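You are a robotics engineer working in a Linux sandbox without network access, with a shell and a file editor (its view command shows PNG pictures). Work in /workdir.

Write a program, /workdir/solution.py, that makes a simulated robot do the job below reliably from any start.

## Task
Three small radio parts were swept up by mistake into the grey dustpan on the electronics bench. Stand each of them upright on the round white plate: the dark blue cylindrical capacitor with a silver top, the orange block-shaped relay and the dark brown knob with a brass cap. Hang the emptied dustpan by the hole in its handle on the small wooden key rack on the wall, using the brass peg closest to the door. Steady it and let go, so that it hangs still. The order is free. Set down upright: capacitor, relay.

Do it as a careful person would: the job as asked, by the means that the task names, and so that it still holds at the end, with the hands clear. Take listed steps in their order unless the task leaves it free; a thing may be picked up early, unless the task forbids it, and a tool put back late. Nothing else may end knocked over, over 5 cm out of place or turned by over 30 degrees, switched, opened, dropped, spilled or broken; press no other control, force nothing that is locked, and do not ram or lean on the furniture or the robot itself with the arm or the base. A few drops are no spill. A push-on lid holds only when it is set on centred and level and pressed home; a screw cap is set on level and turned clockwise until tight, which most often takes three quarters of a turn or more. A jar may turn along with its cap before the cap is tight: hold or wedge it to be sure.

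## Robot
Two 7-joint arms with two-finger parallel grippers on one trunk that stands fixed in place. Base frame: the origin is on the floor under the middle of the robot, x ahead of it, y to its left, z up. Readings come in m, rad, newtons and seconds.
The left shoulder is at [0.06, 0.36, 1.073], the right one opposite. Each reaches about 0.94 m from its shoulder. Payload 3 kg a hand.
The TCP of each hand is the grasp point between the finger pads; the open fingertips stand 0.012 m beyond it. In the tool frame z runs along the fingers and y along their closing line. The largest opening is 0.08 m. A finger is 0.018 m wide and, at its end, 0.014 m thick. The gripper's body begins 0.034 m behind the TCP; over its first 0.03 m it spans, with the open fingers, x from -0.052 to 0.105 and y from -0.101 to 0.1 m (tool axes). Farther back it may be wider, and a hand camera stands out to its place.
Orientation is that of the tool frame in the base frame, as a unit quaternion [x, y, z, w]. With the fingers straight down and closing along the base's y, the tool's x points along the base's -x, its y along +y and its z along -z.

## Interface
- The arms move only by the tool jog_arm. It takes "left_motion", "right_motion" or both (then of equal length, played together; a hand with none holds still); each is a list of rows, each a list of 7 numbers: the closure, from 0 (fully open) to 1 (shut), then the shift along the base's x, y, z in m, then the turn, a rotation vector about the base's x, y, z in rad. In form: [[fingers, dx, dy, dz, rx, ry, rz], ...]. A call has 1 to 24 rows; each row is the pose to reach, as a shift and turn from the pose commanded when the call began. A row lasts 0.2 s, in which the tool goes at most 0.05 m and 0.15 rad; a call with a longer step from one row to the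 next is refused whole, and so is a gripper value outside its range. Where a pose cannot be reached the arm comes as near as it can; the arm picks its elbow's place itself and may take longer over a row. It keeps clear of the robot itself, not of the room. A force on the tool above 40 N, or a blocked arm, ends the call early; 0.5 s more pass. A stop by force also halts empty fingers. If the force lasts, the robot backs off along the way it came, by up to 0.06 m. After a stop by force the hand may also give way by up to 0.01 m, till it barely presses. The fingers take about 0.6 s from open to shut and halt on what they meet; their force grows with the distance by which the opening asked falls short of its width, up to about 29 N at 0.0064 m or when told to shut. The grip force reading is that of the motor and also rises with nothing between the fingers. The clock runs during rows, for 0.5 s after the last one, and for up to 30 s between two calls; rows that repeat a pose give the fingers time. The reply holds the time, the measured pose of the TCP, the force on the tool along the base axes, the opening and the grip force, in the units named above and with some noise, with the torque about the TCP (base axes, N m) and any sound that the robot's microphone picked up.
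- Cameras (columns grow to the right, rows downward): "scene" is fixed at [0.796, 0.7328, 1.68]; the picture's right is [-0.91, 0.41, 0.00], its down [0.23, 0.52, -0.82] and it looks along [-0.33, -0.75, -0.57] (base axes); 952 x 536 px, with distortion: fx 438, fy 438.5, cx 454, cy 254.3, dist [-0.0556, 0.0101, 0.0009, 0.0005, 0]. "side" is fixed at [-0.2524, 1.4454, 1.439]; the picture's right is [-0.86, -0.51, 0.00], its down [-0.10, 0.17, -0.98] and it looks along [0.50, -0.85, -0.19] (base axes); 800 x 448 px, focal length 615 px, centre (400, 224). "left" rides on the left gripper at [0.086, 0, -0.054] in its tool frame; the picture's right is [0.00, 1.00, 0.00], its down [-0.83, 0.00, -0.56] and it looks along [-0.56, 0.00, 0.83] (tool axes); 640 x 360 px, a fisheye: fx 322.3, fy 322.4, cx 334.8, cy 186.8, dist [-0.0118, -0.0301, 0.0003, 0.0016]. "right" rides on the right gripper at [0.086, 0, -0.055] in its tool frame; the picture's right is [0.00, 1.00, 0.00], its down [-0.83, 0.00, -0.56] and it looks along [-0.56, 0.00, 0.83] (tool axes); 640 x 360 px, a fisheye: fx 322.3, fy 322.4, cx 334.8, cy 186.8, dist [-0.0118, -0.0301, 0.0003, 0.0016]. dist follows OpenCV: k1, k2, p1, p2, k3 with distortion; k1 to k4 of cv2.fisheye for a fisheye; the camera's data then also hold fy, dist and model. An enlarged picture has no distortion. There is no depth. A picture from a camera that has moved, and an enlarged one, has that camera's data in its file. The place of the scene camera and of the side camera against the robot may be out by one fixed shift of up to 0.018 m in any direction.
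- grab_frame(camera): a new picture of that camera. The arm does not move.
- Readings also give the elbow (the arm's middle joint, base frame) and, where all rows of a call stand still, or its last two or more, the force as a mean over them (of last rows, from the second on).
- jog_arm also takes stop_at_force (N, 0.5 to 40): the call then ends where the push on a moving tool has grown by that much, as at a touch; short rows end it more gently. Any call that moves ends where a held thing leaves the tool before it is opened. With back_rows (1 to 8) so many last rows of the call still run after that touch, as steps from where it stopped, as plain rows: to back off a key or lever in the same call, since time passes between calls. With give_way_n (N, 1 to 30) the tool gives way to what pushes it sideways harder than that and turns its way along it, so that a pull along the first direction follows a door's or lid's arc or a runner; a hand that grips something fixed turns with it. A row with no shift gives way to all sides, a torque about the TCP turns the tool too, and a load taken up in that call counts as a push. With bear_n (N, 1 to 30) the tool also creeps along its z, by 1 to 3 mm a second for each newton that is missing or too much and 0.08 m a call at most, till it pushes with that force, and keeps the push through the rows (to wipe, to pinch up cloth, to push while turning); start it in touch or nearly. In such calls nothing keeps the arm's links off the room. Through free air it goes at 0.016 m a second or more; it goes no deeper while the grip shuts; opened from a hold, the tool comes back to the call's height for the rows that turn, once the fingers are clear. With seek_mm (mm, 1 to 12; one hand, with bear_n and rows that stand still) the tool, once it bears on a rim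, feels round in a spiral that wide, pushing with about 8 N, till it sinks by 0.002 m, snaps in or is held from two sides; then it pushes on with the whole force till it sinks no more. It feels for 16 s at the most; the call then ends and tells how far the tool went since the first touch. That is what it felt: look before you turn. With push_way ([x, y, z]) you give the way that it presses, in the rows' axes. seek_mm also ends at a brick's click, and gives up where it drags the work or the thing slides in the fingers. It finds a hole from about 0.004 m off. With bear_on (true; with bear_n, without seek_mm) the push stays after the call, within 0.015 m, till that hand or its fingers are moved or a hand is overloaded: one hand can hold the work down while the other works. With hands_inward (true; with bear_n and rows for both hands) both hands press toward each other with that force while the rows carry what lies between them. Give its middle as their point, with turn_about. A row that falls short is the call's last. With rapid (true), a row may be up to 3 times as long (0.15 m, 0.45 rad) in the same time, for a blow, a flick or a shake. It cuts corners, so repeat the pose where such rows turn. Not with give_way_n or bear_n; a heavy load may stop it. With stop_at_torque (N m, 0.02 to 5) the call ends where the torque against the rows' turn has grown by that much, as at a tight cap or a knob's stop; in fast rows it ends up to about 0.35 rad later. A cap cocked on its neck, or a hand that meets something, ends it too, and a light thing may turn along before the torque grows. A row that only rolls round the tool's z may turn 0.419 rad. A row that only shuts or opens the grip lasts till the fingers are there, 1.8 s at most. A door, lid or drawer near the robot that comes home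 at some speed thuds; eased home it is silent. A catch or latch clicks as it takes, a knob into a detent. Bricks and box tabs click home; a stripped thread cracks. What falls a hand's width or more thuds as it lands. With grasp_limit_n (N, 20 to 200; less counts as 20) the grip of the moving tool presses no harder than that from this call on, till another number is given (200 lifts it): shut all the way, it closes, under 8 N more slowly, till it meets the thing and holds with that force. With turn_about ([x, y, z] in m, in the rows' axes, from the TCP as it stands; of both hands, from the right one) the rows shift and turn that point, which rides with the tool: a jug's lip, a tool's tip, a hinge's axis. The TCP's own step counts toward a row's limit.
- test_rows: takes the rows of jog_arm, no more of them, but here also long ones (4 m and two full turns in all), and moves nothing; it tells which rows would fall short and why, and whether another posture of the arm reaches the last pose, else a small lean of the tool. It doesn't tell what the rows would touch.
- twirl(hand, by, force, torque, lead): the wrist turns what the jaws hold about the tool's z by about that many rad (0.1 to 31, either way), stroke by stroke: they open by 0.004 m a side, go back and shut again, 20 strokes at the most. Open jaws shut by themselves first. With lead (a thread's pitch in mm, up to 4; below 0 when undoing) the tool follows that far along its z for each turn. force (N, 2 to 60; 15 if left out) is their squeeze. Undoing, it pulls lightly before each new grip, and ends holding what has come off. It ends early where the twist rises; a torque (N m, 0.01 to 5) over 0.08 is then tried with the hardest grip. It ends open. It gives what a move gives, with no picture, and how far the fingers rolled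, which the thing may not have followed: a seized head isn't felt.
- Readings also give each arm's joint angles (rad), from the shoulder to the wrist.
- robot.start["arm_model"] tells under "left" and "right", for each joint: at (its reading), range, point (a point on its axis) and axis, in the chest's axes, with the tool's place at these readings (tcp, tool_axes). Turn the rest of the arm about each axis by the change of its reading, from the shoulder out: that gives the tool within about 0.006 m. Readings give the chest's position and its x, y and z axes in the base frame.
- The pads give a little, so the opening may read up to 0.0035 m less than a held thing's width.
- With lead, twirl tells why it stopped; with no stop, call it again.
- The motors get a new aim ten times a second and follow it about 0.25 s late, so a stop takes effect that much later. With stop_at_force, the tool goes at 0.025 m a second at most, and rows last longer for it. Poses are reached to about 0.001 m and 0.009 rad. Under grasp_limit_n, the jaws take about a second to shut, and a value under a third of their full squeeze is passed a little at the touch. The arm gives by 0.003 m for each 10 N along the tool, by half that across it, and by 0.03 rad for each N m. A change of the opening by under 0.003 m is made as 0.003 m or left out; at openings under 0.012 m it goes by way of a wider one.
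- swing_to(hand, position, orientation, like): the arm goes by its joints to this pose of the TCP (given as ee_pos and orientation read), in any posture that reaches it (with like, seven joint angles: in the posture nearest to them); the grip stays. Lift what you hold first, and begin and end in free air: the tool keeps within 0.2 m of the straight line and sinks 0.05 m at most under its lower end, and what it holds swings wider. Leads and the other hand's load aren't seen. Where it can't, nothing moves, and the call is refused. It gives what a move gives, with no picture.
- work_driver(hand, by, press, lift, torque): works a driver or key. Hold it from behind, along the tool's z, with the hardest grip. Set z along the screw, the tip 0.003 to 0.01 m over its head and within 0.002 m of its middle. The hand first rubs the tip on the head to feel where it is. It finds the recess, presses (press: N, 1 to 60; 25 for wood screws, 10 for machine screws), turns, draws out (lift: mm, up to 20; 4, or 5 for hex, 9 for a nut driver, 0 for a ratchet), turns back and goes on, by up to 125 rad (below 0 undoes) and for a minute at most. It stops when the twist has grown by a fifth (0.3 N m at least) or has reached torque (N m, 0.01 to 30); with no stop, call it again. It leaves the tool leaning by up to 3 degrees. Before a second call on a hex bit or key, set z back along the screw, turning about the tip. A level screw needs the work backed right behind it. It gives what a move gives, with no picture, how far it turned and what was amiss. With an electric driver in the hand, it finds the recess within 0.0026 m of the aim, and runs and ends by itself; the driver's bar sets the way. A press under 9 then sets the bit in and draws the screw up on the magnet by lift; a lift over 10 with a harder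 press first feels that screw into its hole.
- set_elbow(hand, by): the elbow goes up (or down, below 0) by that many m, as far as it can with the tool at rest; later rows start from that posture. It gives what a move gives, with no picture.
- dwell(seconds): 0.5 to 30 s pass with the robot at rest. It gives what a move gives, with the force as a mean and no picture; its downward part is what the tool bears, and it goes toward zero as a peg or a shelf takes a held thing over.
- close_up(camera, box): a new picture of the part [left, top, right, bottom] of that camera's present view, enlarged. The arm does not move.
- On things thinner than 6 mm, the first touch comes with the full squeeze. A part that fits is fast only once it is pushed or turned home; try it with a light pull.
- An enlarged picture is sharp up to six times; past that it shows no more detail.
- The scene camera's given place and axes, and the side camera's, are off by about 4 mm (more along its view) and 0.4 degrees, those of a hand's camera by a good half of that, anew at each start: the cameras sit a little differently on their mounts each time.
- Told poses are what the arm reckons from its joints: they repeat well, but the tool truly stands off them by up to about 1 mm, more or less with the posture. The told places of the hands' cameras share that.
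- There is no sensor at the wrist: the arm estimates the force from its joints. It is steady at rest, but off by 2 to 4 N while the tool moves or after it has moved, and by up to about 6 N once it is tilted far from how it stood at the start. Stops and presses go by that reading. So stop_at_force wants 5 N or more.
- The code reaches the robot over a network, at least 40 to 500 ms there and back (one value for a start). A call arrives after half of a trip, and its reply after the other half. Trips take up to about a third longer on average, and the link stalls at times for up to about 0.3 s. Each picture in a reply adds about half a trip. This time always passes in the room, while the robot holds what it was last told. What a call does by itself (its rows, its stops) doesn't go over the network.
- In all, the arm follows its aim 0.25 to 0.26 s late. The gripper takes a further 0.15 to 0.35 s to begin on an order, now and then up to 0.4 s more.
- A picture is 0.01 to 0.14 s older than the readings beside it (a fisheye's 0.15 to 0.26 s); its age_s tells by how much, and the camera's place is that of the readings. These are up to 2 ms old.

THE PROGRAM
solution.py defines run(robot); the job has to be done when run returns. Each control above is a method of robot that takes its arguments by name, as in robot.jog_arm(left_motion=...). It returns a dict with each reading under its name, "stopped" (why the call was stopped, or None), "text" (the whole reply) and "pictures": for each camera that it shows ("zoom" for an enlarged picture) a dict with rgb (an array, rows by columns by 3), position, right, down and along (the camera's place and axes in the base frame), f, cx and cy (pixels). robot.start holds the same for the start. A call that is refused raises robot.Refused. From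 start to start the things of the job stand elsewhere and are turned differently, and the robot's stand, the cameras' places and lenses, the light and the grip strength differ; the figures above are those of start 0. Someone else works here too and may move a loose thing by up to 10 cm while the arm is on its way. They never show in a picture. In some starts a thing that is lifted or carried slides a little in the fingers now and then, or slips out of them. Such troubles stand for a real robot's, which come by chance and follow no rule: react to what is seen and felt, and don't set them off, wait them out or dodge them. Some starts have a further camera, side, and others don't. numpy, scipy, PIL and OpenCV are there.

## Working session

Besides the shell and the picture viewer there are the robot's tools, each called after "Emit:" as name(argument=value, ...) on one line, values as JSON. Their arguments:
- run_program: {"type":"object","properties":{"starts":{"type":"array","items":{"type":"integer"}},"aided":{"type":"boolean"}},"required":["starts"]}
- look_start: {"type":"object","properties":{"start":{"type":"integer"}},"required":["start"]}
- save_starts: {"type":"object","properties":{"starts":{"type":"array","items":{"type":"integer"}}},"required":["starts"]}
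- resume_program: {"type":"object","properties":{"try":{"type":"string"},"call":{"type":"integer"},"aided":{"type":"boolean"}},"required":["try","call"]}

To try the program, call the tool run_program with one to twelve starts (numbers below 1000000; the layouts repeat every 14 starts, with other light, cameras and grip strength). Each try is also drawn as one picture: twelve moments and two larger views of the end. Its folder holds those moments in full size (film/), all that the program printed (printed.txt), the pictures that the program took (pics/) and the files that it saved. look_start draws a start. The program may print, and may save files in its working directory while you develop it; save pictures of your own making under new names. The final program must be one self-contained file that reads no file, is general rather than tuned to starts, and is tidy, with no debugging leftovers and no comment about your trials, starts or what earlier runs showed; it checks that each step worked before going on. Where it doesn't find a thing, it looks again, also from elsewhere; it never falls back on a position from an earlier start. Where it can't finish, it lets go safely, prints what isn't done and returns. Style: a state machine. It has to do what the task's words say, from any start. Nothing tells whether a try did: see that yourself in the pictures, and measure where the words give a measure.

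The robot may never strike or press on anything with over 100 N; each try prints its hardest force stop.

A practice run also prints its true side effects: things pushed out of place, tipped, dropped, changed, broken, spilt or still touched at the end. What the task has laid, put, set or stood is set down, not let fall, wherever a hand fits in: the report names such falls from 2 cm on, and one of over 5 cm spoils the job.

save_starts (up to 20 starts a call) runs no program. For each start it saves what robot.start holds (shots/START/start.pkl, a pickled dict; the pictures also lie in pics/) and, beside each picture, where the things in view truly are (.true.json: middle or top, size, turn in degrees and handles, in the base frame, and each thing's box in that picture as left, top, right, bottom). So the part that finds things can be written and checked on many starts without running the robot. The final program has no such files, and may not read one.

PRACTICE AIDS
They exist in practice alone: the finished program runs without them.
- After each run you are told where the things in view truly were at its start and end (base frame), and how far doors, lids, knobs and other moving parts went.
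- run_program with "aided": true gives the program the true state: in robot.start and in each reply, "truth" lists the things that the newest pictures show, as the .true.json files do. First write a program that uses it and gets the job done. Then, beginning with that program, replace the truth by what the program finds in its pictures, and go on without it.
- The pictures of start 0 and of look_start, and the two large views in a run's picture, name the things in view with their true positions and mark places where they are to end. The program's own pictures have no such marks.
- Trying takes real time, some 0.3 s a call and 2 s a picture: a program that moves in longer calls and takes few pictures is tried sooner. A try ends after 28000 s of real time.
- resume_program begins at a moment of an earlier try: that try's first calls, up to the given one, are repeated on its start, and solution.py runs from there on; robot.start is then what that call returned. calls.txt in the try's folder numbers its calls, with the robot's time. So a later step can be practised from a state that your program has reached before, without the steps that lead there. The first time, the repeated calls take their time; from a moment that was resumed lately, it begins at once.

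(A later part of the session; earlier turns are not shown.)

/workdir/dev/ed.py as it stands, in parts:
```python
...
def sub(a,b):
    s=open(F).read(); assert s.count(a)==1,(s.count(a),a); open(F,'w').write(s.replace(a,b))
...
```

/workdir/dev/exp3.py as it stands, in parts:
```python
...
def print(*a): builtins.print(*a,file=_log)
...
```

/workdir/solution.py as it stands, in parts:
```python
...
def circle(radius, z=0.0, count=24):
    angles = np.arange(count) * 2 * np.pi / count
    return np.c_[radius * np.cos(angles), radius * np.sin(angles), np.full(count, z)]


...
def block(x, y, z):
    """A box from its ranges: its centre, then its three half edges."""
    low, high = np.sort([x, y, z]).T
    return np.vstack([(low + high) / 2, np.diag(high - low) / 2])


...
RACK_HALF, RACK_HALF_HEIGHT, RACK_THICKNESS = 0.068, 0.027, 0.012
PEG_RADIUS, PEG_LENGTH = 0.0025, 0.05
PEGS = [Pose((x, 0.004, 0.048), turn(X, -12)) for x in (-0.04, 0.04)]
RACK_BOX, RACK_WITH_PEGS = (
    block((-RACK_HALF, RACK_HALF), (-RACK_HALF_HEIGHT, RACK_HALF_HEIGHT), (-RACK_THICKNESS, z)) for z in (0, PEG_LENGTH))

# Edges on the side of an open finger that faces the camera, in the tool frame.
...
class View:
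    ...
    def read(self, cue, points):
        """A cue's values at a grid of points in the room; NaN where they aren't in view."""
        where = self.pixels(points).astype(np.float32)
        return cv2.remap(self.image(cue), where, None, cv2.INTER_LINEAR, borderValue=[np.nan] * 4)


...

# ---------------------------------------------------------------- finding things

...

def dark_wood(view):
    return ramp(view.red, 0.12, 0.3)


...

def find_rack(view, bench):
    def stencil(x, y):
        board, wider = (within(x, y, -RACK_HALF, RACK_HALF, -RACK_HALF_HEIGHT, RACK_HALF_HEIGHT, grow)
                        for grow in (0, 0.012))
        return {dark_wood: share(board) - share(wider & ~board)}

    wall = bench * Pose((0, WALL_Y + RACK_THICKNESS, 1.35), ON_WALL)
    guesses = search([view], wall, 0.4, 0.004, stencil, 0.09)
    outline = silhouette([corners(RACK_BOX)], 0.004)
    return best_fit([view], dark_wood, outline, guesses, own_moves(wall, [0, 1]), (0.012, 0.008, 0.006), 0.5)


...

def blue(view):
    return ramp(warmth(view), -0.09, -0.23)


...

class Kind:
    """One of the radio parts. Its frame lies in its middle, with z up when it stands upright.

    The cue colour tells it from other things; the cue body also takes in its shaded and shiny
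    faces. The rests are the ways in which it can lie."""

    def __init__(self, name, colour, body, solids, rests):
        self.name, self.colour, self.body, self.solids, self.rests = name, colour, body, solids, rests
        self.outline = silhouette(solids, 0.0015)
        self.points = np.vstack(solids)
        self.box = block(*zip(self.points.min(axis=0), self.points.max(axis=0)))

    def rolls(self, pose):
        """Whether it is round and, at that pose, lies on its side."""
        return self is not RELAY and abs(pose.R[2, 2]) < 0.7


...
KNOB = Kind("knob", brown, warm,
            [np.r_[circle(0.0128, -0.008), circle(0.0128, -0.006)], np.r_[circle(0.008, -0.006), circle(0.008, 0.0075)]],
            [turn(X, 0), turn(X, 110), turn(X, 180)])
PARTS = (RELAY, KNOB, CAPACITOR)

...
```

```bash
cd /workdir && sed -n 860,1260p src/main.py
```

```text
        middle = np.clip(self.finder.pixels(point), half, size - half)
        box = [int(edge) for edge in (*(middle - half), *(middle + half))]
        return self.view(self.rig.robot.close_up(camera=self.name, box=box)["pictures"]["zoom"])

    def aimed(self, point, distance, orientation):
        """The tool's pose from which the camera looks straight at the point."""
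        return Pose(point - orientation @ self.finder.eye(distance * Z), orientation)

    def sees(self, point, pose, ignore):
        """Whether, with the tool at that pose, no obstacle stands between the camera and the point."""
        sight = np.linspace(point, pose(self.finder.eye.p), 50)[2:]
        return ball_gap(np.c_[sight, np.full(len(sight), 0.004)], self.scene.boxes(ignore)) > 0

    def jog(self, steps, **options):
        rows = [[self.closure, *map(float, step)] for step in steps]
        self.rig.reading = self.rig.robot.jog_arm(**{self.name + "_motion": rows}, **options)
        if not self.holding:
            self.load = NO_BOXES
        return self.rig.reading["stopped"]

    def fingers(self, opening):
        closure = float(np.clip(1 - opening / self.OPENING, 0, 1))
        if closure != self.closure:
            self.closure = closure
            self.jog(np.zeros((5, 6)))

    def move(self, *goals, pace=1.0):
        """Go through the poses on straight lines, easing in and out."""
        path = [self.pose]
        for goal in goals:
            path += line(path[-1], goal, 0.0044 * pace, 0.013 * pace)
        for piece in np.array_split(np.arange(1, len(path)), (len(path) - 2) // 140 + 1):
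            rows = int(np.ceil(len(piece) * np.pi / 20))
            eased = (1 - np.cos(np.arange(1, rows + 1) * np.pi / rows)) / 2
            start = piece[0] - 1
            steps = [path[start].step_to(path[start + round(part * len(piece))]) for part in eased]
            stopped = self.jog(steps + steps[-1:])
            if stopped:
                raise Trouble(f"the {self.name} hand was stopped: {stopped}")
        miss = self.pose.step_to(goals[-1])
        if np.linalg.norm(miss[:3]) > 0.008 or np.linalg.norm(miss[3:]) > 0.08:
            raise Trouble(f"the {self.name} hand fell short of its goal")

    def creep(self, shift, row, force):
        """Go slowly along the shift until something pushes back. Returns why it stopped, or None."""
        rows = int(np.ceil(np.linalg.norm(shift) / row))
        for piece in np.array_split(np.arange(rows), (rows - 1) // 24 + 1):
            steps = np.outer(np.arange(1, len(piece) + 1) / rows, np.r_[shift, 0, 0, 0])
            stopped = self.jog(steps, stop_at_force=force)
            if stopped:
                return stopped
        return None

    def gap(self, pose, opening, ignore=None, load=NO_BOXES):
        """How far the hand at that pose stays from all obstacles but the one to ignore."""
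        return box_gap(placed(pose, np.vstack([HAND_BOXES, finger_boxes(opening), load])), self.scene.boxes(ignore))

    def clearance(self, q, links_only=False):
        """How far the arm, with its hand and load, stays from the obstacles and the other arm."""
        other = self.other
        boxes = np.vstack([self.scene.boxes(), placed(other.pose, HAND_BOXES)])
        mine, theirs = self.arm.balls(q), other.arm.balls(other.joints)
        apart = np.linalg.norm(mine[:, None, :3] - theirs[:, :3], axis=2) - mine[:, 3:] - theirs[:, 3]
        links = min(ball_gap(mine, boxes), apart.min() - 0.02)
        if links_only:
            return links
        hand = placed(self.arm.forward(q)[0], np.vstack([HAND_BOXES, finger_boxes(self.width), self.load]))
        return min(links, box_gap(hand, boxes), ball_gap(np.vstack([theirs, mine[:8]]), hand))

    def fits(self, pose, room=0.012):
        """Whether the arm has room at that pose, whatever the way there."""
        q = self.arm.solve(pose, self.joints, rounds=40)
        return q is not None and self.arm.slack(q) > 0 and self.clearance(q) >= room

    def trace(self, q, poses, room, links_only=False):
        """The posture after straight lines through the poses; None if they leave less room than that."""
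        postures, here = [], self.arm.forward(q)[0]
        for goal in poses:
            for pose in line(here, goal, 0.025, 0.12):
                q = self.arm.solve(pose, q)
                if q is None:
                    return None
                postures.append(q)
            here = goal
        free = all(self.clearance(posture, links_only) >= room for posture in postures[::-1])
        return q if free and self.arm.slack(q) > 0.05 else None

    def detours(self, goal, count):
        """Poses that a way to the goal may go by: halfway but nearer the shoulder, then ever wilder ones."""
        start, random = self.pose, self.random
        middle = start.stepped(start.step_to(goal) / 2)
        for pull in (0.07, 0.14):
            yield middle.shifted(pull * unit((self.arm.shoulder - middle.p) * (1, 1, 0)))
        for attempt in range(count):
            shift, turning = np.split(start.step_to(goal), 2)
            if attempt % 2 and abs(turning[2]) > max(1.6, 0.9 * np.linalg.norm(turning)):
                turning = (turning - 2 * np.pi * unit(turning)) / 2
            else:
                turning = turning * random.uniform(0, 1)
            shift = shift * random.uniform(0.2, 0.9) + random.normal(0, 0.04 + 0.1 * attempt / count, 3)
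            yield start.stepped(np.r_[shift, turning])

    def ways(self, goal, room, detours):
        """Paths to the goal that leave that much room, each with the posture at its end."""
        start = self.pose
        top, most = max(start.p[2], goal.p[2]), start.stepped(0.7 * start.step_to(goal))
        arches = [[start.at_height(top + rise), end.at_height(top + rise)]
                  for end, rise in ((most, 0), (goal, 0), (goal, 0.06))]
        for path in [[]] + arches:
            yield path + [goal], self.trace(self.joints, path + [goal], room)
        tree = [([start], self.joints)]
        for via in self.detours(goal, detours):
            nearest = sorted(tree[1:], key=lambda branch: np.linalg.norm(branch[0][-1].p - via.p))[:1]
            for path, q in tree[:1] + nearest:
                q = self.trace(q, [via], room)
                if q is not None:
                    tree.append((path + [via], q))
                    yield path[1:] + [via, goal], self.trace(q, [goal], room)
                    break

    def way_to(self, options, room=0.012, detours=4):
        """Each option is a list of poses. Returns a way to the first pose of the first option that
        can be reached and followed to its end, or None."""
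        room = min(room, self.clearance(self.joints) - 0.002)
        for index, (goal, *further) in enumerate(options):
            if self.gap(goal, self.width, load=self.load) < room:
                continue
            for path, q in self.ways(goal, room, detours):
                if q is not None and self.trace(q, further, 0.008, links_only=True) is not None:
                    log('   way', self.name, index, len(options), detours, len(path), round(room, 3), q)  #DBG
                    return Way(index, path, q)
        return None

    def any_way_to(self, options, room=0.012):
        """A plain way to one of the options or, failing that, a narrow and winding one."""
        return self.way_to(options, room) or self.way_to(options, room * 0.6, 400 // max(len(options), 2))

    def travel(self, options, room=0.012, pace=1.0):
        """Take a way to one of the options and return that option's index."""
        way = self.any_way_to(options, room)
        if not way:
            raise Trouble(f"the {self.name} hand has no free way")
        self.move(*way.path, pace=pace)
        return way.option

    def untwist(self):
        """Swing the elbow back if the upper arm has crept round in the course of many moves."""
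        tool, twist, room = self.pose, self.joints[2], min(0.02, self.clearance(self.joints) - 0.002)
        if abs(twist) > 0.3:
            postures = takewhile(lambda q: q[2] * twist > 0 and self.clearance(q) > room,
                                 self.arm.swivels(self.joints, -np.sign(twist)))
            for q in reversed(list(postures)[::-3]):
                self.rig.reading = self.rig.robot.swing_to(
                    hand=self.name, position=tool.p.tolist(), like=q.tolist(),
                    orientation=Rotation.from_matrix(tool.R).as_quat().tolist())
                log('   untwist', q, self.joints)  #DBG


class Rig:
    """The robot with its two hands and its newest reading."""

    def __init__(self, robot, scene):
        self.robot, self.reading = robot, robot.start
        self.left, self.right = Hand(self, scene, "left"), Hand(self, scene, "right")

    def wait(self, seconds):
        self.reading = self.robot.dwell(seconds=seconds)


# ---------------------------------------------------------------- planning

Grip = namedtuple("Grip", "pose path opening lean cost")
GRIP_HEIGHT, HOVER, LIFT = 0.0175, 0.04, 0.062


class PartPlanner:
    """Ways for a hand to take a part from where it rests and to set it down."""

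    # Leans of the hand, to take a part and to set it down, that turn it up; the widest swing first.
    SWINGS = [pair[::order] for pair in ((-30, 50), (-23, 50), (-30, 43), (-23, 43), (-30, 36), (-12, 50))
              for order in (1, -1)]

    def __init__(self, scene, hand, part):
        self.scene, self.hand, self.part, self.pose = scene, hand, part, scene.parts[part]

    def plans(self):
        """Pairs of a grip and the landings that go with it, the most useful first.

        An upright part goes to the plate. Any other is turned up by leaning the hand one way to take
        it and the other way to set it down; where there is no room for that, it is shifted first."""
        upright, plate, spare = tilt(self.pose.R[:, 2]) < 25, self.plate_spots(), self.spare_spots()
        for grip, lean in self.turning_grips(self.pose):
            yield grip, self.landings(grip, spare, lean)
        for leans, cramped in product(((0, 20, -20), (35, -35)), (False, True)):
            for grip in self.grips(self.pose, leans, cramped)[:40]:
                landings = self.landings(grip, plate if upright else spare, grip.lean)
                yield grip, landings if upright else self.turning_places(grip, landings)

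    def held(self, grip):
        """The part's pose in the tool's frame."""
        return grip.pose.inverse() * self.pose

    def grip_yaws(self, pose):
        """The yaws at which the fingers close squarely on the part, and the skews allowed from them."""
        up = pose.R[:, 2]
        if self.part is not RELAY and abs(up[2]) > 0.9:
            ground = self.scene.pan if self.scene.in_pan(pose.p) else self.scene.bench
            return heading(ground.R[:, 0]) + np.arange(0, 360, 22.5), [0]
        return heading(up if abs(up[2]) < 0.7 else pose.R[:, 0]) + np.arange(0, 360, 90), [0, 22, -22, 45]

    def grips(self, pose, leans, cramped=False):
        """Free grips on the part at that pose, the easiest first.

        A cramped grip takes the part askew, higher up or with the edge of the pads, coming from the side."""
        part, up = self.part, pose.R[:, 2]
        yaws, skews = self.grip_yaws(pose)
        point = pose.p + (GRIP_HEIGHT + part.points[:, 2].min()) * up
        point[2] = max(self.scene.floor(pose.p) + GRIP_HEIGHT, pose.p[2] + 0.004)
        high = np.clip(pose(part.points)[:, 2].max() + 0.005 - point[2], 0, 0.012)
        plain, *others = product(skews, (0, 0.005, -0.005, 0.009, -0.009), (0, high))
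        grips = []
        for yaw, lean, (skew, aside, rise) in product(yaws, leans, others if cramped else [plain]):
            outward = np.sign(aside) * turn(Z, yaw + skew)[:, 0]
            tool = Pose(point + abs(aside) * outward + rise * Z, fingers_down(yaw + skew, lean))
            tool = tool * Pose(tool.local(pose.p)[1] * Y)
            on_flanks = part.rolls(pose) and abs(tool.R[:, 1] @ up) < 0.8
            if (abs(aside) > 0.005 and aside * lean <= 0) or (rise and on_flanks):
                continue
            near = tool.shifted(0.018 * outward + 0.004 * Z)
            path = [near.at_height(tool.p[2] + LIFT), *([near] if aside else []), tool]
            twist = np.degrees(np.linalg.norm(rotvec(tool.R @ self.scene.down(-30).T)))
            cost = twist + 2 * abs(lean) + 5 * abs(skew) + 1e4 * np.hypot(aside, rise)
            grips += [Grip(tool, path, opening, lean, cost - 3e3 * opening - 2e4 * min(gap, 0.004))
                      for opening, gap in self.openings(pose, tool, near)]
        return sorted(grips, key=lambda grip: grip.cost)

    def openings(self, pose, tool, near):
        """Openings with which the fingers get round the part and nothing else, each with the gap left."""
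        hand, part, held = self.hand, self.part, tool.inverse() * pose
        width = np.ptp(held(part.points)[:, 1])
        if hand.gap(tool, width, part) > 0.001:
            for opening in (width + 0.016, width + 0.007):
                gap = hand.gap(tool, opening, part)
                for height in (0.01, 0.025) if gap > 0.001 else ():
                    gap = min(gap, hand.gap(near.shifted(height * Z), opening, part, placed(held, part.box)))
                if gap > 0.001:
                    yield opening, gap

    def landings(self, grip, spots, lean):
        """Free tool poses with that lean which set the part, taken by the grip, down on a spot."""
        held = self.held(grip)
        for yaws in ((0, -30, 30, -60), (60, -90, -120, 90, -150)):
            for spot, yaw in product(spots, yaws):
                R = self.scene.down(yaw, lean)
                lowest = (np.vstack([held(self.part.points), corners(finger_boxes(0)[0])]) @ R[2]).min()
                tool = Pose(spot - R @ held.p, R).at_height(self.scene.floor(spot) - lowest)
                if all(self.hand.gap(tool.shifted(rise * Z), grip.opening + 0.006, self.part) > 0.0015
                       for rise in (0.002, 0.03)):
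                    yield tool

    def in_reach(self, posture, landings):
        """The first few of the landings that the arm can get to from that posture."""
        reached = (tool for tool in landings
                   if self.hand.trace(posture, [tool.shifted(HOVER * Z), tool], 0.01, links_only=True) is not None)
        return list(islice(reached, 8))

    def other_parts(self):
        return [pose.p for part, pose in self.scene.parts.items() if part is not self.part]

    def roomy(self, spots, room):
        return [spot for spot in spots if all(level_distance(spot, other) > room for other in self.other_parts())]

    def plate_spots(self):
        """Places on the plate; first those that leave the most room, also for the parts still to come."""
        scene = self.scene
        spots = Pose(scene.plate.p, scene.bench.R @ turn(Z, 90))(np.vstack([circle(0.04), (0, 0, 0)]))
        easy = [spot for spot in spots
                if any(self.hand.fits(Pose(spot + HOVER * Z, scene.down(yaw))) for yaw in (0, -60))]
        taken = [place for place in self.other_parts() if scene.over_plate(place)]

        def room(spot):
            return max((pdist(np.array([spot, *taken, *later])[:, :2]).min()
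                        for later in combinations(easy, len(PARTS) - 1 - len(taken))), default=0)

        return sorted(self.roomy(spots, 0.034), key=lambda spot: -min(room(spot), 0.062))

    def spare_spots(self):
        """Level places besides the plate, in easy reach and with room round them."""
        scene = self.scene
        spots = [spot for spot in scene.bench(lattice((0.15, 0.25, 0.37, 0.43), (-0.19, -0.13), [BENCH_Z]))
                 if np.linalg.norm(spot - self.hand.arm.shoulder) < 0.76]
        if not scene.pan_hangs:
            spots = [*scene.pan([(0.137, y, 0) for y in (0, 0.03, -0.03, 0.06)]),
                     *(spot for spot in spots if ball_gap(np.array([[*spot, 0.03]]), scene.obstacles["pan"]) > 0)]
        return [spot for spot in self.roomy(spots, 0.045) if scene.from_plate(spot) > PLATE_RADIUS + 0.03]

    def turning_grips(self, pose):
        """Grips on a toppled part, each with another lean in which the hand holds it far more upright."""
        lying = tilt(pose.R[:, 2])
        for first, second in self.SWINGS if lying > 55 else ():
            for grip in self.grips(pose, [first]):
                if tilt(fingers_down(0, second) @ grip.pose.R.T @ pose.R[:, 2]) < lying - 55:
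                    yield grip, second

    def turning_places(self, grip, landings):
        """Those of the landings from which the part can be turned up next."""
        for tool in self.hand.random.permutation(list(landings)):
            next_grips = islice(self.turning_grips(tool * self.held(grip)), 2)
            if any(self.hand.way_to([next_grip.path], detours=0) for next_grip, _ in next_grips):
                yield tool

    def slides(self):
        """Free shifts along the ground after which the part can be gripped, the roomiest first."""
        part, pose = self.part, self.pose
        walls = np.array([box for box in self.scene.boxes(part) if corners(box)[:, 2].max() > pose.p[2]])
        ways = np.outer((1, -1), unit(pose.R[:, 2] * (1, 1, 0))) if part.rolls(pose) else circle(1)

        def room(shift):
            return box_gap(placed(pose.shifted(shift), part.box), walls)

        for far in (0.04, 0.025, 0.06):
            for shift in sorted(far * ways, key=room, reverse=True):
                free = min(map(room, np.linspace(0, shift, 8))) > min(0, room(0)) - 0.004
                if free and self.grips(pose.shifted(shift), [0]):
                    yield shift

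    def drags(self):
        """Paths on which the shut fingers come down on top of the part and slide it into the open."""
        ground = self.scene.bench if self.scene.pan_hangs else self.scene.pan
        points = self.pose(self.part.points)
        top = points[points[:, 2] > points[:, 2].max() - 0.001].mean(axis=0)
        offsets = sorted(lattice(np.linspace(-0.007, 0.007, 5), np.linspace(-0.01, 0.01, 5), [0]), key=np.linalg.norm)
        for shift in islice(self.slides(), 4):
            for ahead, offset, yaw in product((0, 0.005, 0.009), offsets, (0, -90, -45, 45, 90, -135, 180)):
                R = ground.R @ fingers_down(yaw)
                tool = Pose(top + ahead * unit(shift) + R @ offset + FINGER_TIP * Z, R)
                if all(self.hand.gap(tool.shifted(step), 0, self.part) > 0.001 for step in (0, 0.02 * Z, shift)):
                    yield [tool.shifted(LIFT * Z), tool, tool.shifted(shift)]


def pan_lifts(pan):
    """Pairs of a grip on the handle and the pan's poses for taking it and tipping it up about its lip.

    Tipped up, the pan's weight twists it less in the fingers."""
    lifts = []
    for lean, slope, draw in product((12, 0, -12), (30, 20, 10), (0.04, 0.08, 0.12)):
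        poses = [pan * Pose((PAN_LENGTH - part * draw, 0, part * 0.004), turn(Y, part * slope)) * Pose(-PAN_LENGTH * X)
                 for part in np.linspace(0, 1, 4)]
        lifts.append((handle_grip(lean), [pan.shifted(0.07 * Z), *poses, poses[-1].shifted(0.04 * Z)]))
    return lifts


# ---------------------------------------------------------------- the job

class Job:
    """The state machine. Each state is a method that returns the next state, or None at the end.

    find_bench -> survey
    survey -> inspect -> pick -> carry -> set_down -> inspect       for each part; drag frees a cornered one
    survey -> find_peg -> pick_pan -> carry_pan -> aim -> thread -> let_go -> survey
    A state whose check fails leads to back_off and, if trouble persists, to put_back or give_up.
    """

    # Overviews of the bench: the point looked at (bench frame), distance, yaw and lean.
    OVERVIEWS = [((0.15, -0.27), 0.4, 0, 20), ((0.16, -0.26), 0.38, -80, -5), ((0.3, -0.17), 0.35, -50, 15),
                 ((0.12, -0.5), 0.3, -40, 0), ((0.1, -0.12), 0.35, -120, 0)]
    # Looks at the wall: the place along it and the height (bench frame), and the distance.
    WALL_VIEWS = [(-0.12, 1.3, 0.3), (-0.15, 1.45, 0.4), (0.05, 1.45, 0.35), (-0.3, 1.25, 0.35)]

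    def __init__(self, robot):
        self.scene = Scene()
        self.rig = Rig(robot, self.scene)
        self.hand = self.bench_hand = self.wall_hand = self.rig.left
        self.part = self.planner = self.grip = self.landings = self.landing = None
        self.pan_grip = self.pan_lift = None
        self.set_by_hand, self.stood = set(), set()
        self.tries, self.stuck = Counter(), Counter()

    def run(self):
        state = self.find_bench
        while state:
            log('STATE', state.__name__, self.part and self.part.name, self.rig.reading['time_s'], round(time.process_time()))  #DBG
            try:
                state = state()
            except (Trouble, self.rig.robot.Refused) as trouble:
                print(f"{state.__name__}: {trouble}")
                log('TROUBLE', trouble)  #DBG
                if state == self.give_up:
                    break
                state = self.back_off if self.may_try("recovery", 20) else self.give_up
        undone = [f"the {part.name} doesn't stand on the plate" for part in PARTS if part not in self.stood]
        undone += [] if self.scene.pan_hangs else ["the dustpan doesn't hang on its peg"]
        print("Not done: " + "; ".join(undone) if undone else "Done.")

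    # ---- helpers

    def may_try(self, what, times):
        self.tries[what] += 1
        return self.tries[what] <= times

    def use(self, hand):
```

```bash
cd /workdir && sed -n 1260,1665p src/main.py
```

```text
    def use(self, hand):
        """Go on with this hand, open, and park the other out of its way."""
        places = [(0.3, -0.3), (0.22, -0.3), (0.25, -0.2)] if hand is self.rig.left else [(0.3, 0.5), (0.3, 0.3)]
        hand.other.travel([[Pose((*place, 1.42), fingers_down(0))] for place in places], room=0.025)
        hand.other.untwist()
        hand.fingers(Hand.OPENING)
        self.hand = hand

    def next_part(self):
        """Choose the next part to see to, if there is one. One that can't be got at waits for the others."""
        waiting = [part for part in PARTS if part in self.scene.parts and part not in self.stood
                   and self.tries[part] < 15 and self.stuck[part] < 2]
        self.part = min(waiting, key=lambda part: self.stuck[part], default=None)
        return self.part

    def overviews(self):
        """Move on to one overview of the bench after another, and look."""
        hand, scene = self.hand, self.scene
        for point, distance, yaw, lean in self.OVERVIEWS:
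            point = scene.bench((*point, BENCH_Z))
            way = hand.way_to([[hand.aimed(point, distance - nearer, scene.down(yaw + swing, lean))]
                               for nearer, swing in product((0, 0.06), (0, 20, -20))], detours=10)
            if way:
                hand.move(*way.path)
                yield hand.look()

    def look_over_bench(self, parts):
        """Find the plate, the pan and the parts, from as many overviews as it takes."""
        scene = self.scene
        views, places, plate_support, pan_support = [], None, 0, float(scene.pan_hangs)
        for view in self.overviews():
            views.append(view)
            plate, support = find_plate(view, scene.bench)
            if support > max(plate_support, 0.55):
                if scene.plate is None:
                    self.hand.cast += plate_tint(view, plate)
                    views = [self.hand.look()]
                scene.plate, plate_support = plate, support
                scene.obstacles["plate"] = placed(plate, PLATE_BOXES)
            pan, support = find_pan(views[-1], scene.bench)
            if support > max(pan_support, 0.5):
                scene.pan, pan_support = pan, support
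                scene.obstacles["pan"] = placed(pan, PAN_BOXES)
            log('   plate, pan', round(plate_support, 2), round(support, 2))  #DBG
            if plate_support and pan_support and len(views) > 1:
                frame = scene.bench * Pose((0.2, -0.3, BENCH_Z + 0.015))
                places = {part: spot_part(part, views, frame, 0.36, partial(scene.likely, part)) for part in parts}
                if all(place is not None for place in places.values()):
                    break
        if places is None:
            raise Trouble("the plate or the dustpan isn't to be seen")
        for part, place in places.items():
            if place is None or part not in scene.parts or level_distance(place, scene.parts[part].p) > 0.012:
                self.stood.discard(part)
                scene.forget(part)
                if place is not None:
                    scene.note(part, Pose(place))
        check(scene)  #DBG

    def close_views(self, part):
        """Move on to one side of the part after another, as far apart as can be, and look closely."""
        hand, scene, taken = self.hand, self.scene, []
        yaws = [-20, -50, 10, -80, 40, -110, 70] if scene.over_plate(scene.parts[part].p) else [-80, -110, -50]
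        yaws += [-140, -170, 100, 70, 40, 10, -20]
        while len(taken) < 4:
            place = scene.parts[part].p
            yaws.sort(key=lambda yaw: -min([90] + [abs((yaw - before + 180) % 360 - 180) for before in taken]))
            choices = [(yaw, hand.aimed(place, far, scene.down(yaw, lean)))
                       for yaw in yaws for far, lean in ((0.18, 0), (0.15, 0), (0.2, -20))]
            choices.sort(key=lambda choice: not hand.sees(place, choice[1], part))
            way = hand.any_way_to([[tool] for _, tool in choices])
            if not way:
                return
            hand.move(*way.path)
            taken.append(choices[way.option][0])
            yield hand.zoom(place, 0.055)

    def at_peg(self, offset):
        """The tool's pose that holds the pan as it will hang, its hole that far from the peg's tip."""
        return self.scene.peg * Pose(offset, turn(Z, -90)) * Pose(-HOLE) * self.pan_grip

    def measure_pan(self):
        """See how the pan sits in the fingers."""
        hand = self.hand
        pan, support = refit_held_pan(hand.look(), hand.pose, hand.pose * self.pan_grip.inverse())
        log('   held', np.degrees(rotvec(self.pan_grip.R @ hand.pose.R.T @ pan.R)), pan.local(hand.pose.p) * 1e3, round(support, 2))  #DBG
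        if not hand.holding or support < 0.45:
            raise Trouble("the dustpan isn't to be seen in the fingers")
        self.pan_grip = pan.inverse() * hand.pose
        hand.load = placed(self.pan_grip.inverse(), PAN_BOXES)

    # ---- states: looking

    def find_bench(self):
        """Find the bench, and choose the nearer hand for the work on it and for that at the wall."""
        hands = (self.rig.left, self.rig.right)
        bench, support = find_bench([hand.view(self.rig.robot.start["pictures"][hand.name]) for hand in hands])
        for yaw in (25, -50, 25):
            if support > 0.7:
                break
            for hand in hands:
                hand.move(Pose(hand.pose.p + 0.015 * Z, turn(Z, yaw) @ hand.pose.R @ turn(Y, 6)), pace=0.5)
            bench, support = find_bench([hand.look() for hand in hands])
        log('   bench', round(support, 2))  #DBG
        if support <= 0.7:
            return None
        self.scene.bench = bench
        self.scene.obstacles["furniture"] = placed(bench, FURNITURE)
        self.bench_hand, self.wall_hand = (min(hands, key=lambda hand: np.linalg.norm(hand.arm.shoulder - place))
                                           for place in bench([(0.15, -0.3, BENCH_Z), (0, WALL_Y, BENCH_Z)]))
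        return self.survey

    def survey(self):
        """Look over the bench and choose what to do next."""
        scene = self.scene
        self.use(self.bench_hand)
        self.look_over_bench(PARTS)
        self.hand.untwist()
        if self.next_part():
            return self.inspect
        if len(scene.parts) < len(PARTS) and self.may_try("search", 2):
            scene.decoys.clear()
            return self.survey
        if scene.pan_hangs or any(scene.in_pan(pose.p) for pose in scene.parts.values()):
            return None
        return self.pick_pan if scene.peg else self.find_peg

    def inspect(self):
        """Look closely at the part until it's clear how it rests, and whether it is done."""
        scene, part = self.scene, self.part
        views, support, expected = [], 0, scene.parts[part].p
        for view in self.close_views(part):
            views.append(view)
            spot = spot_part(part, views, Pose(scene.parts[part].p), 0.06, lambda grid: scene.likely(part, grid) > 0)
            if spot is None:
                support = 0
                break
            pose, support, lead = read_part(part, views, spot, scene.floor(spot))
            log('   read', part.name, [len(views)], pose.p, round(tilt(pose.R[:, 2])), round(support, 2), round(lead, 2))  #DBG
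            scene.note(part, pose)
            if support > 0.55 and lead > 0.2:
                break
        if support < 0.52:
            scene.decoys[part].append(expected)
            scene.forget(part)
            raise Trouble(f"the {part.name} isn't where it seemed to be")
        check(scene)  #DBG
        pose = scene.parts[part]
        if tilt(pose.R[:, 2]) < 15 and scene.from_plate(pose.p) < WELL_RADIUS - 0.012 and part in self.set_by_hand:
            self.stood.add(part)
            return self.inspect if self.next_part() else self.survey
        return self.pick

    # ---- states: the parts

    def pick(self):
        """Go over the part, see that it is still there, grip it and lift it."""
        hand, part = self.hand, self.part
        self.tries[part] += 1
        self.planner = PartPlanner(self.scene, hand, part)
        hand.untwist()
        for grip, landings in self.planner.plans():
            way = hand.way_to([grip.path])
            self.landings = way and self.planner.in_reach(way.posture, landings)
            if self.landings:
                break
        else:
            return self.drag
        log('   grip', round(heading(self.scene.bench.R.T @ grip.pose.R[:, 1]) - 90), grip[2:], len(grip.path), len(self.landings))  #DBG
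        hand.move(*way.path)
        hand.fingers(grip.opening)
        support, _ = judge_part(part, [hand.zoom(self.planner.pose.p, 0.045)], self.planner.pose)
        log('   still there', round(support, 2))  #DBG
        if support < 0.4:
            self.scene.forget(part)
            return self.survey
        if any(hand.creep(tool.p - hand.pose.p, 0.005, 9) for tool in grip.path[1:]):
            raise Trouble(f"the fingers met something beside the {part.name}")
        hand.fingers(0)
        log('   width', hand.width)  #DBG
        if not 0.011 < hand.width < 0.036:
            hand.fingers(grip.opening)
            raise Trouble(f"the fingers missed the {part.name}")
        self.grip, self.tries["grip"] = grip, 0
        self.scene.forget(part)
        self.set_by_hand.discard(part)
        hand.load = placed(self.planner.held(grip), part.box)
        hand.move(*grip.path[-2::-1], pace=0.4)
        return self.carry

    def drag(self):
        """Slide a part that can't be gripped where it is, under a light press of the fingertips."""
        hand, part = self.hand, self.part
        paths = list(islice(self.planner.drags(), 20))
        way = hand.way_to(paths)
        if not way:
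            self.stuck[part] += 1
            raise Trouble(f"there is no way to get at the {part.name}")
        above, start, end = paths[way.option]
        hand.move(*way.path)
        hand.fingers(0)
        if hand.creep(start.p - above.p + 0.006 * Z, 0.005, 9) or not hand.creep(-0.012 * Z, 0.001, 5):
            raise Trouble(f"the fingertips missed the {part.name}")
        hand.creep(-0.0018 * Z, 0.0006, 12)
        hand.creep(0.024 * unit(end.p - start.p), 0.002, 12)
        log('   dragged', (hand.pose.p - end.p) * 1e3, hand.reading('wrist_force'))  #DBG
        hand.move(hand.pose.shifted(LIFT * Z), pace=0.3)
        return self.survey

    def carry(self):
        """Bring the part over its landing, wide of the pan's back corner, and see that the plate is still there."""
        hand, scene, first = self.hand, self.scene, self.landings[0]
        if scene.in_pan(hand.pose.p) and scene.over_plate(first.p):
            side = np.clip(scene.pan.local(scene.plate.p)[1], -0.075, 0.075)
            way = hand.way_to([[Pose(scene.pan((x, side, 0)), R).at_height(hand.pose.p[2])]
                               for x in (0.095, 0.08) for R in (first.R, hand.pose.R)], room=0.008, detours=0)
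            if way:
                hand.move(*way.path, pace=0.6)
        descents = [[tool.shifted(HOVER * Z), tool] for tool in self.landings]
        self.landing = self.landings[hand.travel(descents, room=0.008, pace=0.7)]
        if scene.over_plate(self.landing.p):
            plate, support = find_plate(hand.look(), scene.bench)
            log('   plate again', (plate.p - scene.plate.p) * 1e3, round(support, 2))  #DBG
            if (support < 0.3 or scene.from_plate(plate.p) > 0.008) and self.may_try("grip", 2):
                self.look_over_bench([part for part in PARTS if part is not self.part])
                landings = self.planner.landings(self.grip, self.planner.plate_spots(), self.grip.lean)
                self.landings = list(islice(landings, 40))
                return self.carry if self.landings else self.put_back
        return self.set_down

    def set_down(self):
        """Lower the part until it is felt to touch, and only then let go."""
        hand, part, landing = self.hand, self.part, self.landing
        if not hand.holding:
            raise Trouble(f"the {part.name} slipped out")
        hand.move(landing.shifted(0.022 * Z), pace=0.5)
        touched = hand.creep(-0.016 * Z, 0.003, 6) or hand.creep(-0.02 * Z, 0.001, 5)
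        if touched and hand.pose.p[2] > landing.p[2] + 0.003:
            touched = hand.creep((landing.p[2] - 0.012 - hand.pose.p[2]) * Z, 0.001, 5)
        log('   touch', (hand.pose.p - landing.p) * 1e3, hand.reading('wrist_force'), touched)  #DBG
        if not (touched and hand.holding):
            raise Trouble(f"the {part.name} didn't come to the ground in the fingers")
        self.scene.note(part, landing * self.planner.held(self.grip))
        self.scene.decoys[part].clear()
        self.set_by_hand.add(part)
        hand.fingers(self.grip.opening)
        hand.move(landing.shifted(HOVER * Z), pace=0.5)
        hand.fingers(Hand.OPENING)
        return self.inspect

    # ---- states: the pan

    def find_peg(self):
        """Find the rack on the wall, then the tip of its peg by the door from two sides."""
        self.use(self.wall_hand)
        hand, scene, facing = self.hand, self.scene, self.scene.down(90, 90)
        for x, height, distance in self.WALL_VIEWS:
            point = scene.bench((x, WALL_Y, height))
            way = hand.way_to([[hand.aimed(point, distance, facing @ turn(Y, nod))] for nod in (0, -20)], 0.025, 40)
            if way:
                hand.move(*way.path)
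                view = hand.look()
                rack, support = find_rack(view, scene.bench)
                log('   rack', scene.bench.local(rack.p), round(support, 2))  #DBG
                if support > 0.6:
                    break
        else:
            raise Trouble("the key rack isn't to be seen")
        scene.obstacles["rack"] = placed(rack, RACK_WITH_PEGS)
        peg, views = peg_by_door(view, rack), []
        for offset in ((0, 0.06, 0.12), (0, 0, 0.105)):
            hand.travel([[Pose(peg(offset) - facing @ hand.finder.eye.p, facing)]])
            views.append(hand.zoom(peg.p, 0.025))
        peg, support = refit_peg(views, peg, 0.009)
        log('   peg', peg_error(peg), round(support, 2))  #DBG
        if support < 0.65:
            raise Trouble("the peg isn't to be seen")
        scene.peg = peg
        return self.pick_pan

    def pick_pan(self):
        """Go over the handle, see where it lies, grip it and lift the pan."""
        self.use(self.wall_hand)
        hand, scene = self.hand, self.scene
        hand.travel([[scene.pan.shifted(0.07 * Z) * handle_grip(lean)] for lean in (0, -12)], room=0.02)
        lift = hand.travel([[pan * grip for pan in poses] for grip, poses in pan_lifts(scene.pan)])
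        pan, support = fit([hand.look()], tone, pan_from_behind, scene.pan, SLIDE_AND_TURN,
                           (0.01, 0.006, 0.004, 0.003), 0.25)
        log('   lift', lift, 'pan again', pan.step_to(scene.pan) * 1e3, round(support, 2))  #DBG
        if support < 0.5:
            raise Trouble("the dustpan isn't where it was")
        self.pan_grip, self.pan_lift = pan_lifts(pan)[lift]
        _, on_handle, *lifted = (pan * self.pan_grip for pan in self.pan_lift)
        hand.fingers(0.055)
        if hand.creep(on_handle.p - hand.pose.p, 0.005, 9):
            raise Trouble("the fingers met something beside the handle")
        hand.move(on_handle)
        hand.fingers(0)
        log('   width', hand.width, hand.reading('grasp_force'))  #DBG
        if not 0.017 < hand.width < 0.028:
            hand.fingers(0.055)
            raise Trouble("the fingers missed the handle")
        self.tries["grip"] = 0
        del scene.obstacles["pan"]
        hand.load = placed(self.pan_grip.inverse(), PAN_BOXES)
        hand.move(*lifted, pace=0.4)
        return self.carry_pan

    def carry_pan(self):
        """Turn the pan to face the wall, well out from it, then bring it up before the peg."""
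        self.measure_pan()
        near, *far = (self.at_peg(0.025 * Z).shifted(out * self.scene.bench.R[:, 1]) for out in (0.075, 0.3, 0.22))
        self.hand.travel([[pose, near] for pose in far], room=0.015, pace=0.6)
        self.hand.travel([[near]], pace=0.6)
        return self.aim

    def aim(self):
        """Find the peg's tip again, through the hole."""
        hand, scene = self.hand, self.scene
        self.measure_pan()
        eye = scene.peg.local(self.at_peg((0, 0, 0))(hand.finder.eye.p))
        hand.move(self.at_peg(0.022 * eye / eye[2]), pace=0.3)
        peg, support = refit_peg([hand.zoom(scene.peg.p, 0.012)], scene.peg, 0.003)
        log('   peg', peg_error(peg), round(support, 2))  #DBG
        if support > 0.7:
            scene.peg = peg
        return self.thread

    def thread(self):
        """Push the hole over the peg, and see and feel that it is on."""
        hand = self.hand
        self.measure_pan()
        hand.move(self.at_peg(0.018 * Z), pace=0.2)
        hand.creep(self.at_peg(PEG_MIDDLE).p - hand.pose.p, 0.002, 6)
        self.measure_pan()
        hole = self.scene.peg.local((hand.pose * self.pan_grip.inverse())(HOLE))
        log('   hole', hole * 1e3, hand.reading('wrist_force'))  #DBG
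        if hole[2] > -0.015 or np.linalg.norm(hole[:2]) > HOLE_RADIUS:
            raise Trouble("the hole missed the peg")
        if not hand.creep(-0.01 * Z, 0.0005, 5):
            raise Trouble("the peg doesn't bear the dustpan")
        return self.let_go

    def let_go(self):
        """Open the fingers with the pan at rest, draw back and watch until it hangs still."""
        hand, scene = self.hand, self.scene
        self.rig.wait(0.5)
        hand.fingers(0.03)
        self.rig.wait(1)
        hand.fingers(Hand.OPENING)
        hand.move(hand.pose.shifted(0.11 * scene.peg.R[:, 2]), pace=0.3)
        pan = self.at_peg(PEG_MIDDLE) * self.pan_grip.inverse()
        for look in range(12):
            before = pan
            pan, support = fit([hand.look()], tone, pan_from_behind, pan, np.eye(6), (0.01, 0.006, 0.004, 0.003), 0.2)
            log('   hung', scene.peg.local(pan(HOLE)) * 1e3, before.step_to(pan) * 1e3, round(support, 2))  #DBG
            if support < 0.4:
                raise Trouble("the dustpan doesn't hang on the peg")
            if look and np.linalg.norm(pan.p - before.p) < 0.0015:
                break
            self.rig.wait(0.5)
        scene.pan_hangs = True
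        scene.obstacles["pan"] = placed(pan, PAN_BOXES)
        self.stuck.clear()
        return self.survey

    # ---- states: trouble

    def back_off(self):
        """Get clear of whatever is near, and go on according to what the hand holds."""
        hand, peg = self.hand, self.scene.peg
        self.rig.wait(1)
        at_wall = self.pan_grip and np.linalg.norm(hand.pose.p - peg.p) < 0.1
        if at_wall:
            if not hand.holding:
                return self.let_go
            hand.creep(0.07 * peg.R[:, 2], 0.004, 12)
        if hand.pose.p[2] < BENCH_Z + 0.085:
            hand.move(hand.pose.at_height(BENCH_Z + 0.09), pace=0.5)
        if not hand.holding:
            return self.survey
        if not self.may_try("grip", 3):
            return self.put_back
        if self.part:
            return self.carry
        return self.aim if at_wall else self.carry_pan

    def put_back(self):
        """Set what the hand holds down where it was taken, and let go."""
        hand = self.hand
        if hand.holding:
            above, *path, down = self.grip.path if self.part else [pan * self.pan_grip for pan in self.pan_lift[:0:-1]]
            hand.travel([[above]], pace=0.5)
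            hand.move(*path, down.shifted(0.006 * Z), pace=0.3)
            hand.creep(-0.014 * Z, 0.001, 5)
            hand.fingers(hand.width + 0.01)
            hand.move(hand.pose.shifted(LIFT * Z), pace=0.5)
        return self.survey

    def give_up(self):
        self.back_off()
        self.put_back()


def run(robot):
    Job(robot).run()
```

```bash
cd /workdir/dev && cat ed.py && cat build.sh && cat wrap.py && cat drops.py && cat panfaults.py
```

```text
F='/workdir/src/main.py'
def sub(a,b):
    s=open(F).read(); assert s.count(a)==1,(s.count(a),a); open(F,'w').write(s.replace(a,b))
def span(a,z,b):
    s=open(F).read(); assert s.count(a)==1,(s.count(a),a); i=s.index(a); k=s.index(z,i); assert k-i<5000; open(F,'w').write(s[:i]+b+s[k:])
#!/bin/bash
cd /workdir
if [ "$1" = final ]; then cat src/*.py | grep -v '#DBG' > solution.py; else cat src/*.py dev/wrap.py $1 > solution.py; fi
python -m py_compile solution.py; python -m pyflakes solution.py 2>/dev/null; wc -l solution.py

import time, pickle, traceback
np.set_printoptions(precision=3,suppress=True,linewidth=200)
_log=open('log.txt','w',buffering=1); _T={}; _out=[]; _state=['',0]
def log(*a):
    if a[0]=='STATE': _state[0]=' '.join(map(str,a[1:3])); a+=('call',_state[1])
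    print(*a,file=_log)
_N={'capacitor':'capacitor','relay':'relay','knob':'spare knob'}
def keep(hand,p):
    p=dict(p); p.update(truth=dict(_T),tool=(hand.pose.p,hand.pose.R),hand=hand.name,cast=hand.cast,offset=hand.offset,width=hand.width,state=_state[0],joints=hand.joints); _out.append(p); log('   pic',len(_out)-1)
def check(job):
    o=[]
    for part,pose in job.parts.items():
        t=_T.get(_N[part.name])
        if t: o+=[part.name,np.round((pose.p-t['centre'])*1e3),t['tilt']]
    if o: log('   check',*o)
def peg_error(peg):
    t=_T.get('right key peg')
    if not t: return peg.p
    B=turn(Z,round((t['yaw']+180)/45)*45); return np.round(B.T@(peg.p-t['top']-B@[0,0.0245,0.001])*1e3,1)
class _Spy:
    def __init__(s,r): s.r=r; s.start=r.start; s.Refused=r.Refused; s.see(r.start); s.n=0
    def see(s,r):
        for t in r.get('truth',[]):
            if t['name'] not in ('capacitor','relay','spare knob','side plate','dustpan','right key peg'): continue
            o=_T.get(t['name'])
            if o and 'centre' in t and (np.linalg.norm(np.subtract(o['centre'],t['centre']))>0.0025): log('      moved',t['name'],t['centre'],t['yaw'],t['tilt'])
            _T[t['name']]=t
    def __getattr__(s,n):
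        def f(**k):
            r=getattr(s.r,n)(**k); s.n+=1; _state[1]=s.n; s.see(r)
            if r.get('stopped'): log('   STOP call',s.n,r['stopped'][:70])
            for l in r['text'].split('\n'):
                if 'sound' in l or 'thud' in l: log('   SOUND',l)
            return r
        return f
_run=run
def run(robot):
    try: _run(_Spy(robot))
    except Exception: log(traceback.format_exc()); print(traceback.format_exc()[-600:])
    finally: pickle.dump(_out,open('out.pkl','wb'))

_carry=Job.carry
def _drop(job):
    if not hasattr(job,'todo'):
        rg=np.random.default_rng(int(abs(job.rig.robot.start['left_ee_pos'][0])*1e4)+_SEED)
        def pt():
            u=rg.uniform(); e=job.pan.local(job.plate.p); return (np.interp(u,(0,.3,1),(.08,.095,e[0])),np.interp(u,(0,.3,1),(0,-.075,e[1])),0.083,rg.uniform(-40,10),rg.choice([0,50]))
        job.todo={p:list(_FIXED.get(p.name,[]))+[pt() for _ in range(_COUNT)] for p in job.PARTS}
    h=job.hand
    if job.from_plate(job.set_downs[0].p)<PLATE_RADIUS and job.todo[job.part]:
        x,y,z,yaw,lean=job.todo[job.part].pop(0); log('DROP',job.part.name,np.round([x,y,z,yaw,lean],3))
        job.tries.clear()
        w=h.way_to([[Pose(job.pan((x,y,max(z,0.08))),job.pan.R@fingers_down(yaw+d,l))] for l in (lean,0) for d in (0,30,-30,60,-60,90)],room=0.004)
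        if w:
            h.move(*w.path,pace=0.6)
            if z<0.07: h.creep((z-0.08)*Z,0.004,6)
            h.fingers(0.04); h.load=NO_BOXES; return job.back_off
    return _carry(job)
_drop.__name__='carry'; Job.carry=_drop
_fp=Job.find_peg
def find_peg(job): return None if len(job.stood)==3 else _fp(job)
Job.find_peg=find_peg

def _named(name):
    def deco(f):
        f.__name__=name; setattr(Job,name,f); return f
    return deco
_n=Counter(); _lifts=Job.pan_lifts; _thread=Job.thread; _cp=Job.carry_pan; _fit=fit
def fit(views,cue,outline,pose,moves,reaches,contrast):
    p,s=_fit(views,cue,outline,pose,moves,reaches,contrast)
    if outline is pan_from_behind and moves is SLIDE_AND_TURN:
        _n['pick']+=1
        if _n['pick']==1: log('FAULT finger on handle'); p=p*Pose((0,0.033,0))
        if _n['pick']==2: log('FAULT beside handle'); p=p*Pose((0,0.07,0))
    return p,s
@_named('thread')
def _t(job):
    _n['thread']+=1
    if _n['thread']<=4:
        off=[(0.005,0,0),(0,-0.006,0),(0.02,0,0),(0,0.005,0)][_n['thread']-1]; log('FAULT peg',off); good=job.peg; job.peg=good*Pose(off)
        try: return _thread(job)
        finally: job.peg=good
    return _thread(job)
@_named('carry_pan')
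def _c(job):
    _n['carry']+=1
    if _n['carry']==1:
        log('FAULT drop'); job.hand.fingers(0.04); return job.back_off
    return _cp(job)
```

```bash
cd /workdir/dev && python - <<'E'
from ed import *
sub('''PEG_RADIUS, PEG_LENGTH = 0.0025, 0.05
''','''PEG_RADIUS, PEG_LENGTH = 0.0025, 0.05
PEG_MIDDLE = -PEG_LENGTH / 2 * Z
''')
sub('''RACK_BOX, RACK_WITH_PEGS = (
    block((-RACK_HALF, RACK_HALF), (-RACK_HALF_HEIGHT, RACK_HALF_HEIGHT), (-RACK_THICKNESS, z)) for z in (0, PEG_LENGTH))
''','''RACK_FACE = (-RACK_HALF, RACK_HALF), (-RACK_HALF_HEIGHT, RACK_HALF_HEIGHT)
RACK_BOX = block(*RACK_FACE, (-RACK_THICKNESS, 0))
RACK_WITH_PEGS = block(*RACK_FACE, (-RACK_THICKNESS, PEG_LENGTH))
''')
sub('''            [np.r_[circle(0.0128, -0.008), circle(0.0128, -0.006)], np.r_[circle(0.008, -0.006), circle(0.008, 0.0075)]],
''','''            [np.r_[circle(0.0128, -0.008), circle(0.0128, -0.006)],
             np.r_[circle(0.008, -0.006), circle(0.008, 0.0075)]],
''')
s=open(F).read()
a=s.index('def dark_wood(view):'); b=s.index('def find_rack(')
c1=s[a:b]; s=s[:a]+s[b:]
a=s.index('def blue(view):'); b=s.index('class Kind:')
c2=s[a:b]; s=s[:a]+'# ---------------------------------------------------------------- the radio parts\n\n'+s[b:]
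k=s.index('# ---------------------------------------------------------------- finding things')
s=s[:k]+c1+c2+s[k:]
open(F,'w').write(s)
E
cat > undefined.py <<'E'
import symtable, builtins, sys, ast
src=open(sys.argv[1]).read()
top=symtable.symtable(src,'x','exec')
defined={s.get_name() for s in top.get_symbols() if s.is_assigned() or s.is_imported() or s.is_namespace()}
used=set()
def walk(t):
    for s in t.get_symbols():
        if s.is_referenced() and (s.is_global() or t is top):
            used.add(s.get_name())
            if s.get_name() not in defined and not hasattr(builtins,s.get_name()): print('undefined',s.get_name(),t.get_name(),t.get_lineno())
        if t.get_type()=='function' and s.is_local() and not s.is_referenced() and s.get_name() not in('_','self','.0'):
            def free_in(c): return any(x.get_name()==s.get_name() and x.is_free() for x in c.get_symbols()) or any(free_in(k) for k in c.get_children())
            if not any(free_in(c) for c in t.get_children()): print('unused local',s.get_name(),t.get_name(),t.get_lineno())
    for c in t.get_children(): walk(c)
walk(top)
print('unused globals',defined-used)
tree=ast.parse(src)
stores={n.attr for n in ast.walk(tree) if isinstance(n,ast.Attribute) and isinstance(n.ctx,ast.Store)}
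meths={n.name for c in ast.walk(tree) if isinstance(c,ast.ClassDef) for n in c.body if isinstance(n,ast.FunctionDef)}
cls={t.id for c in ast.walk(tree) if isinstance(c,ast.ClassDef) for n in c.body if isinstance(n,ast.Assign) for t in n.targets}
loads={n.attr for n in ast.walk(tree) if isinstance(n,ast.Attribute) and isinstance(n.ctx,ast.Load)}
print('attrs never read',(stores|meths|cls)-loads)
for c in ast.walk(tree):
    if isinstance(c,ast.ClassDef):
        own={n.name for n in c.body if isinstance(n,ast.FunctionDef)}|{t.id for n in c.body if isinstance(n,ast.Assign) for t in n.targets}
        own|={n.attr for n in ast.walk(c) if isinstance(n,ast.Attribute) and isinstance(n.ctx,ast.Store) and isinstance(n.value,ast.Name) and n.value.id=='self'}
        globals()['own_'+c.name]=own
        for n in ast.walk(c):
            if isinstance(n,ast.Attribute) and isinstance(n.value,ast.Name) and n.value.id=='self' and n.attr not in own: print('self.?',c.name,n.attr,n.lineno)
for n in ast.walk(tree):
    if isinstance(n,ast.Attribute):
        v=n.value; nm=v.id if isinstance(v,ast.Name) else v.attr if isinstance(v,ast.Attribute) else None
        o={'scene':'Scene','hand':'Hand','rig':'Rig','planner':'PartPlanner','arm':'Arm','part':'Kind','kind':'Kind','view':'View'}.get(nm)
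        if o and n.attr not in globals()['own_'+o]: print('attr?',nm,n.attr,n.lineno)
print('long',[i+1 for i,l in enumerate(src.split('\n')) if len(l)>120])
E
./build.sh final && python undefined.py ../solution.py
sed -i 's/job\.pan\.local(job\.plate\.p)/job.scene.pan.local(job.scene.plate.p)/; s/job\.PARTS/PARTS/; s/job\.from_plate(job\.set_downs\[0\]\.p)/job.scene.from_plate(job.landings[0].p)/; s/job\.pan((/job.scene.pan((/; s/job\.pan\.R/job.scene.pan.R/' drops.py
sed -i 's/_lifts=Job.pan_lifts; //; s/job\.peg/job.scene.peg/g' panfaults.py
./build.sh
```

```text
1644 solution.py
unused local inner finger_boxes 216
unused local cue fit 429
unused local outline fit 429
unused local eye lambda 544
unused local eye pan_from_behind 628
unused local kind spot_part 676
unused local ignore boxes 749
unused local start move 888
unused local top ways 964
unused local path grips 1070
unused local cost grips 1070
unused local slope pan_lifts 1200
unused local draw pan_lifts 1200
unused local distance overviews 1273
unused local yaw overviews 1273
unused local lean overviews 1273
unused local frame look_over_bench 1284
unused local yaw lambda 1322
unused local side carry 1457
unused local distance find_peg 1498
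unused local point find_peg 1498
unused local grip pick_pan 1524
unused globals {'run', 'PLATE_SECTOR'}
attrs never read {'__call__', '__mul__', '__init__'}
long []
1711 solution.py
```

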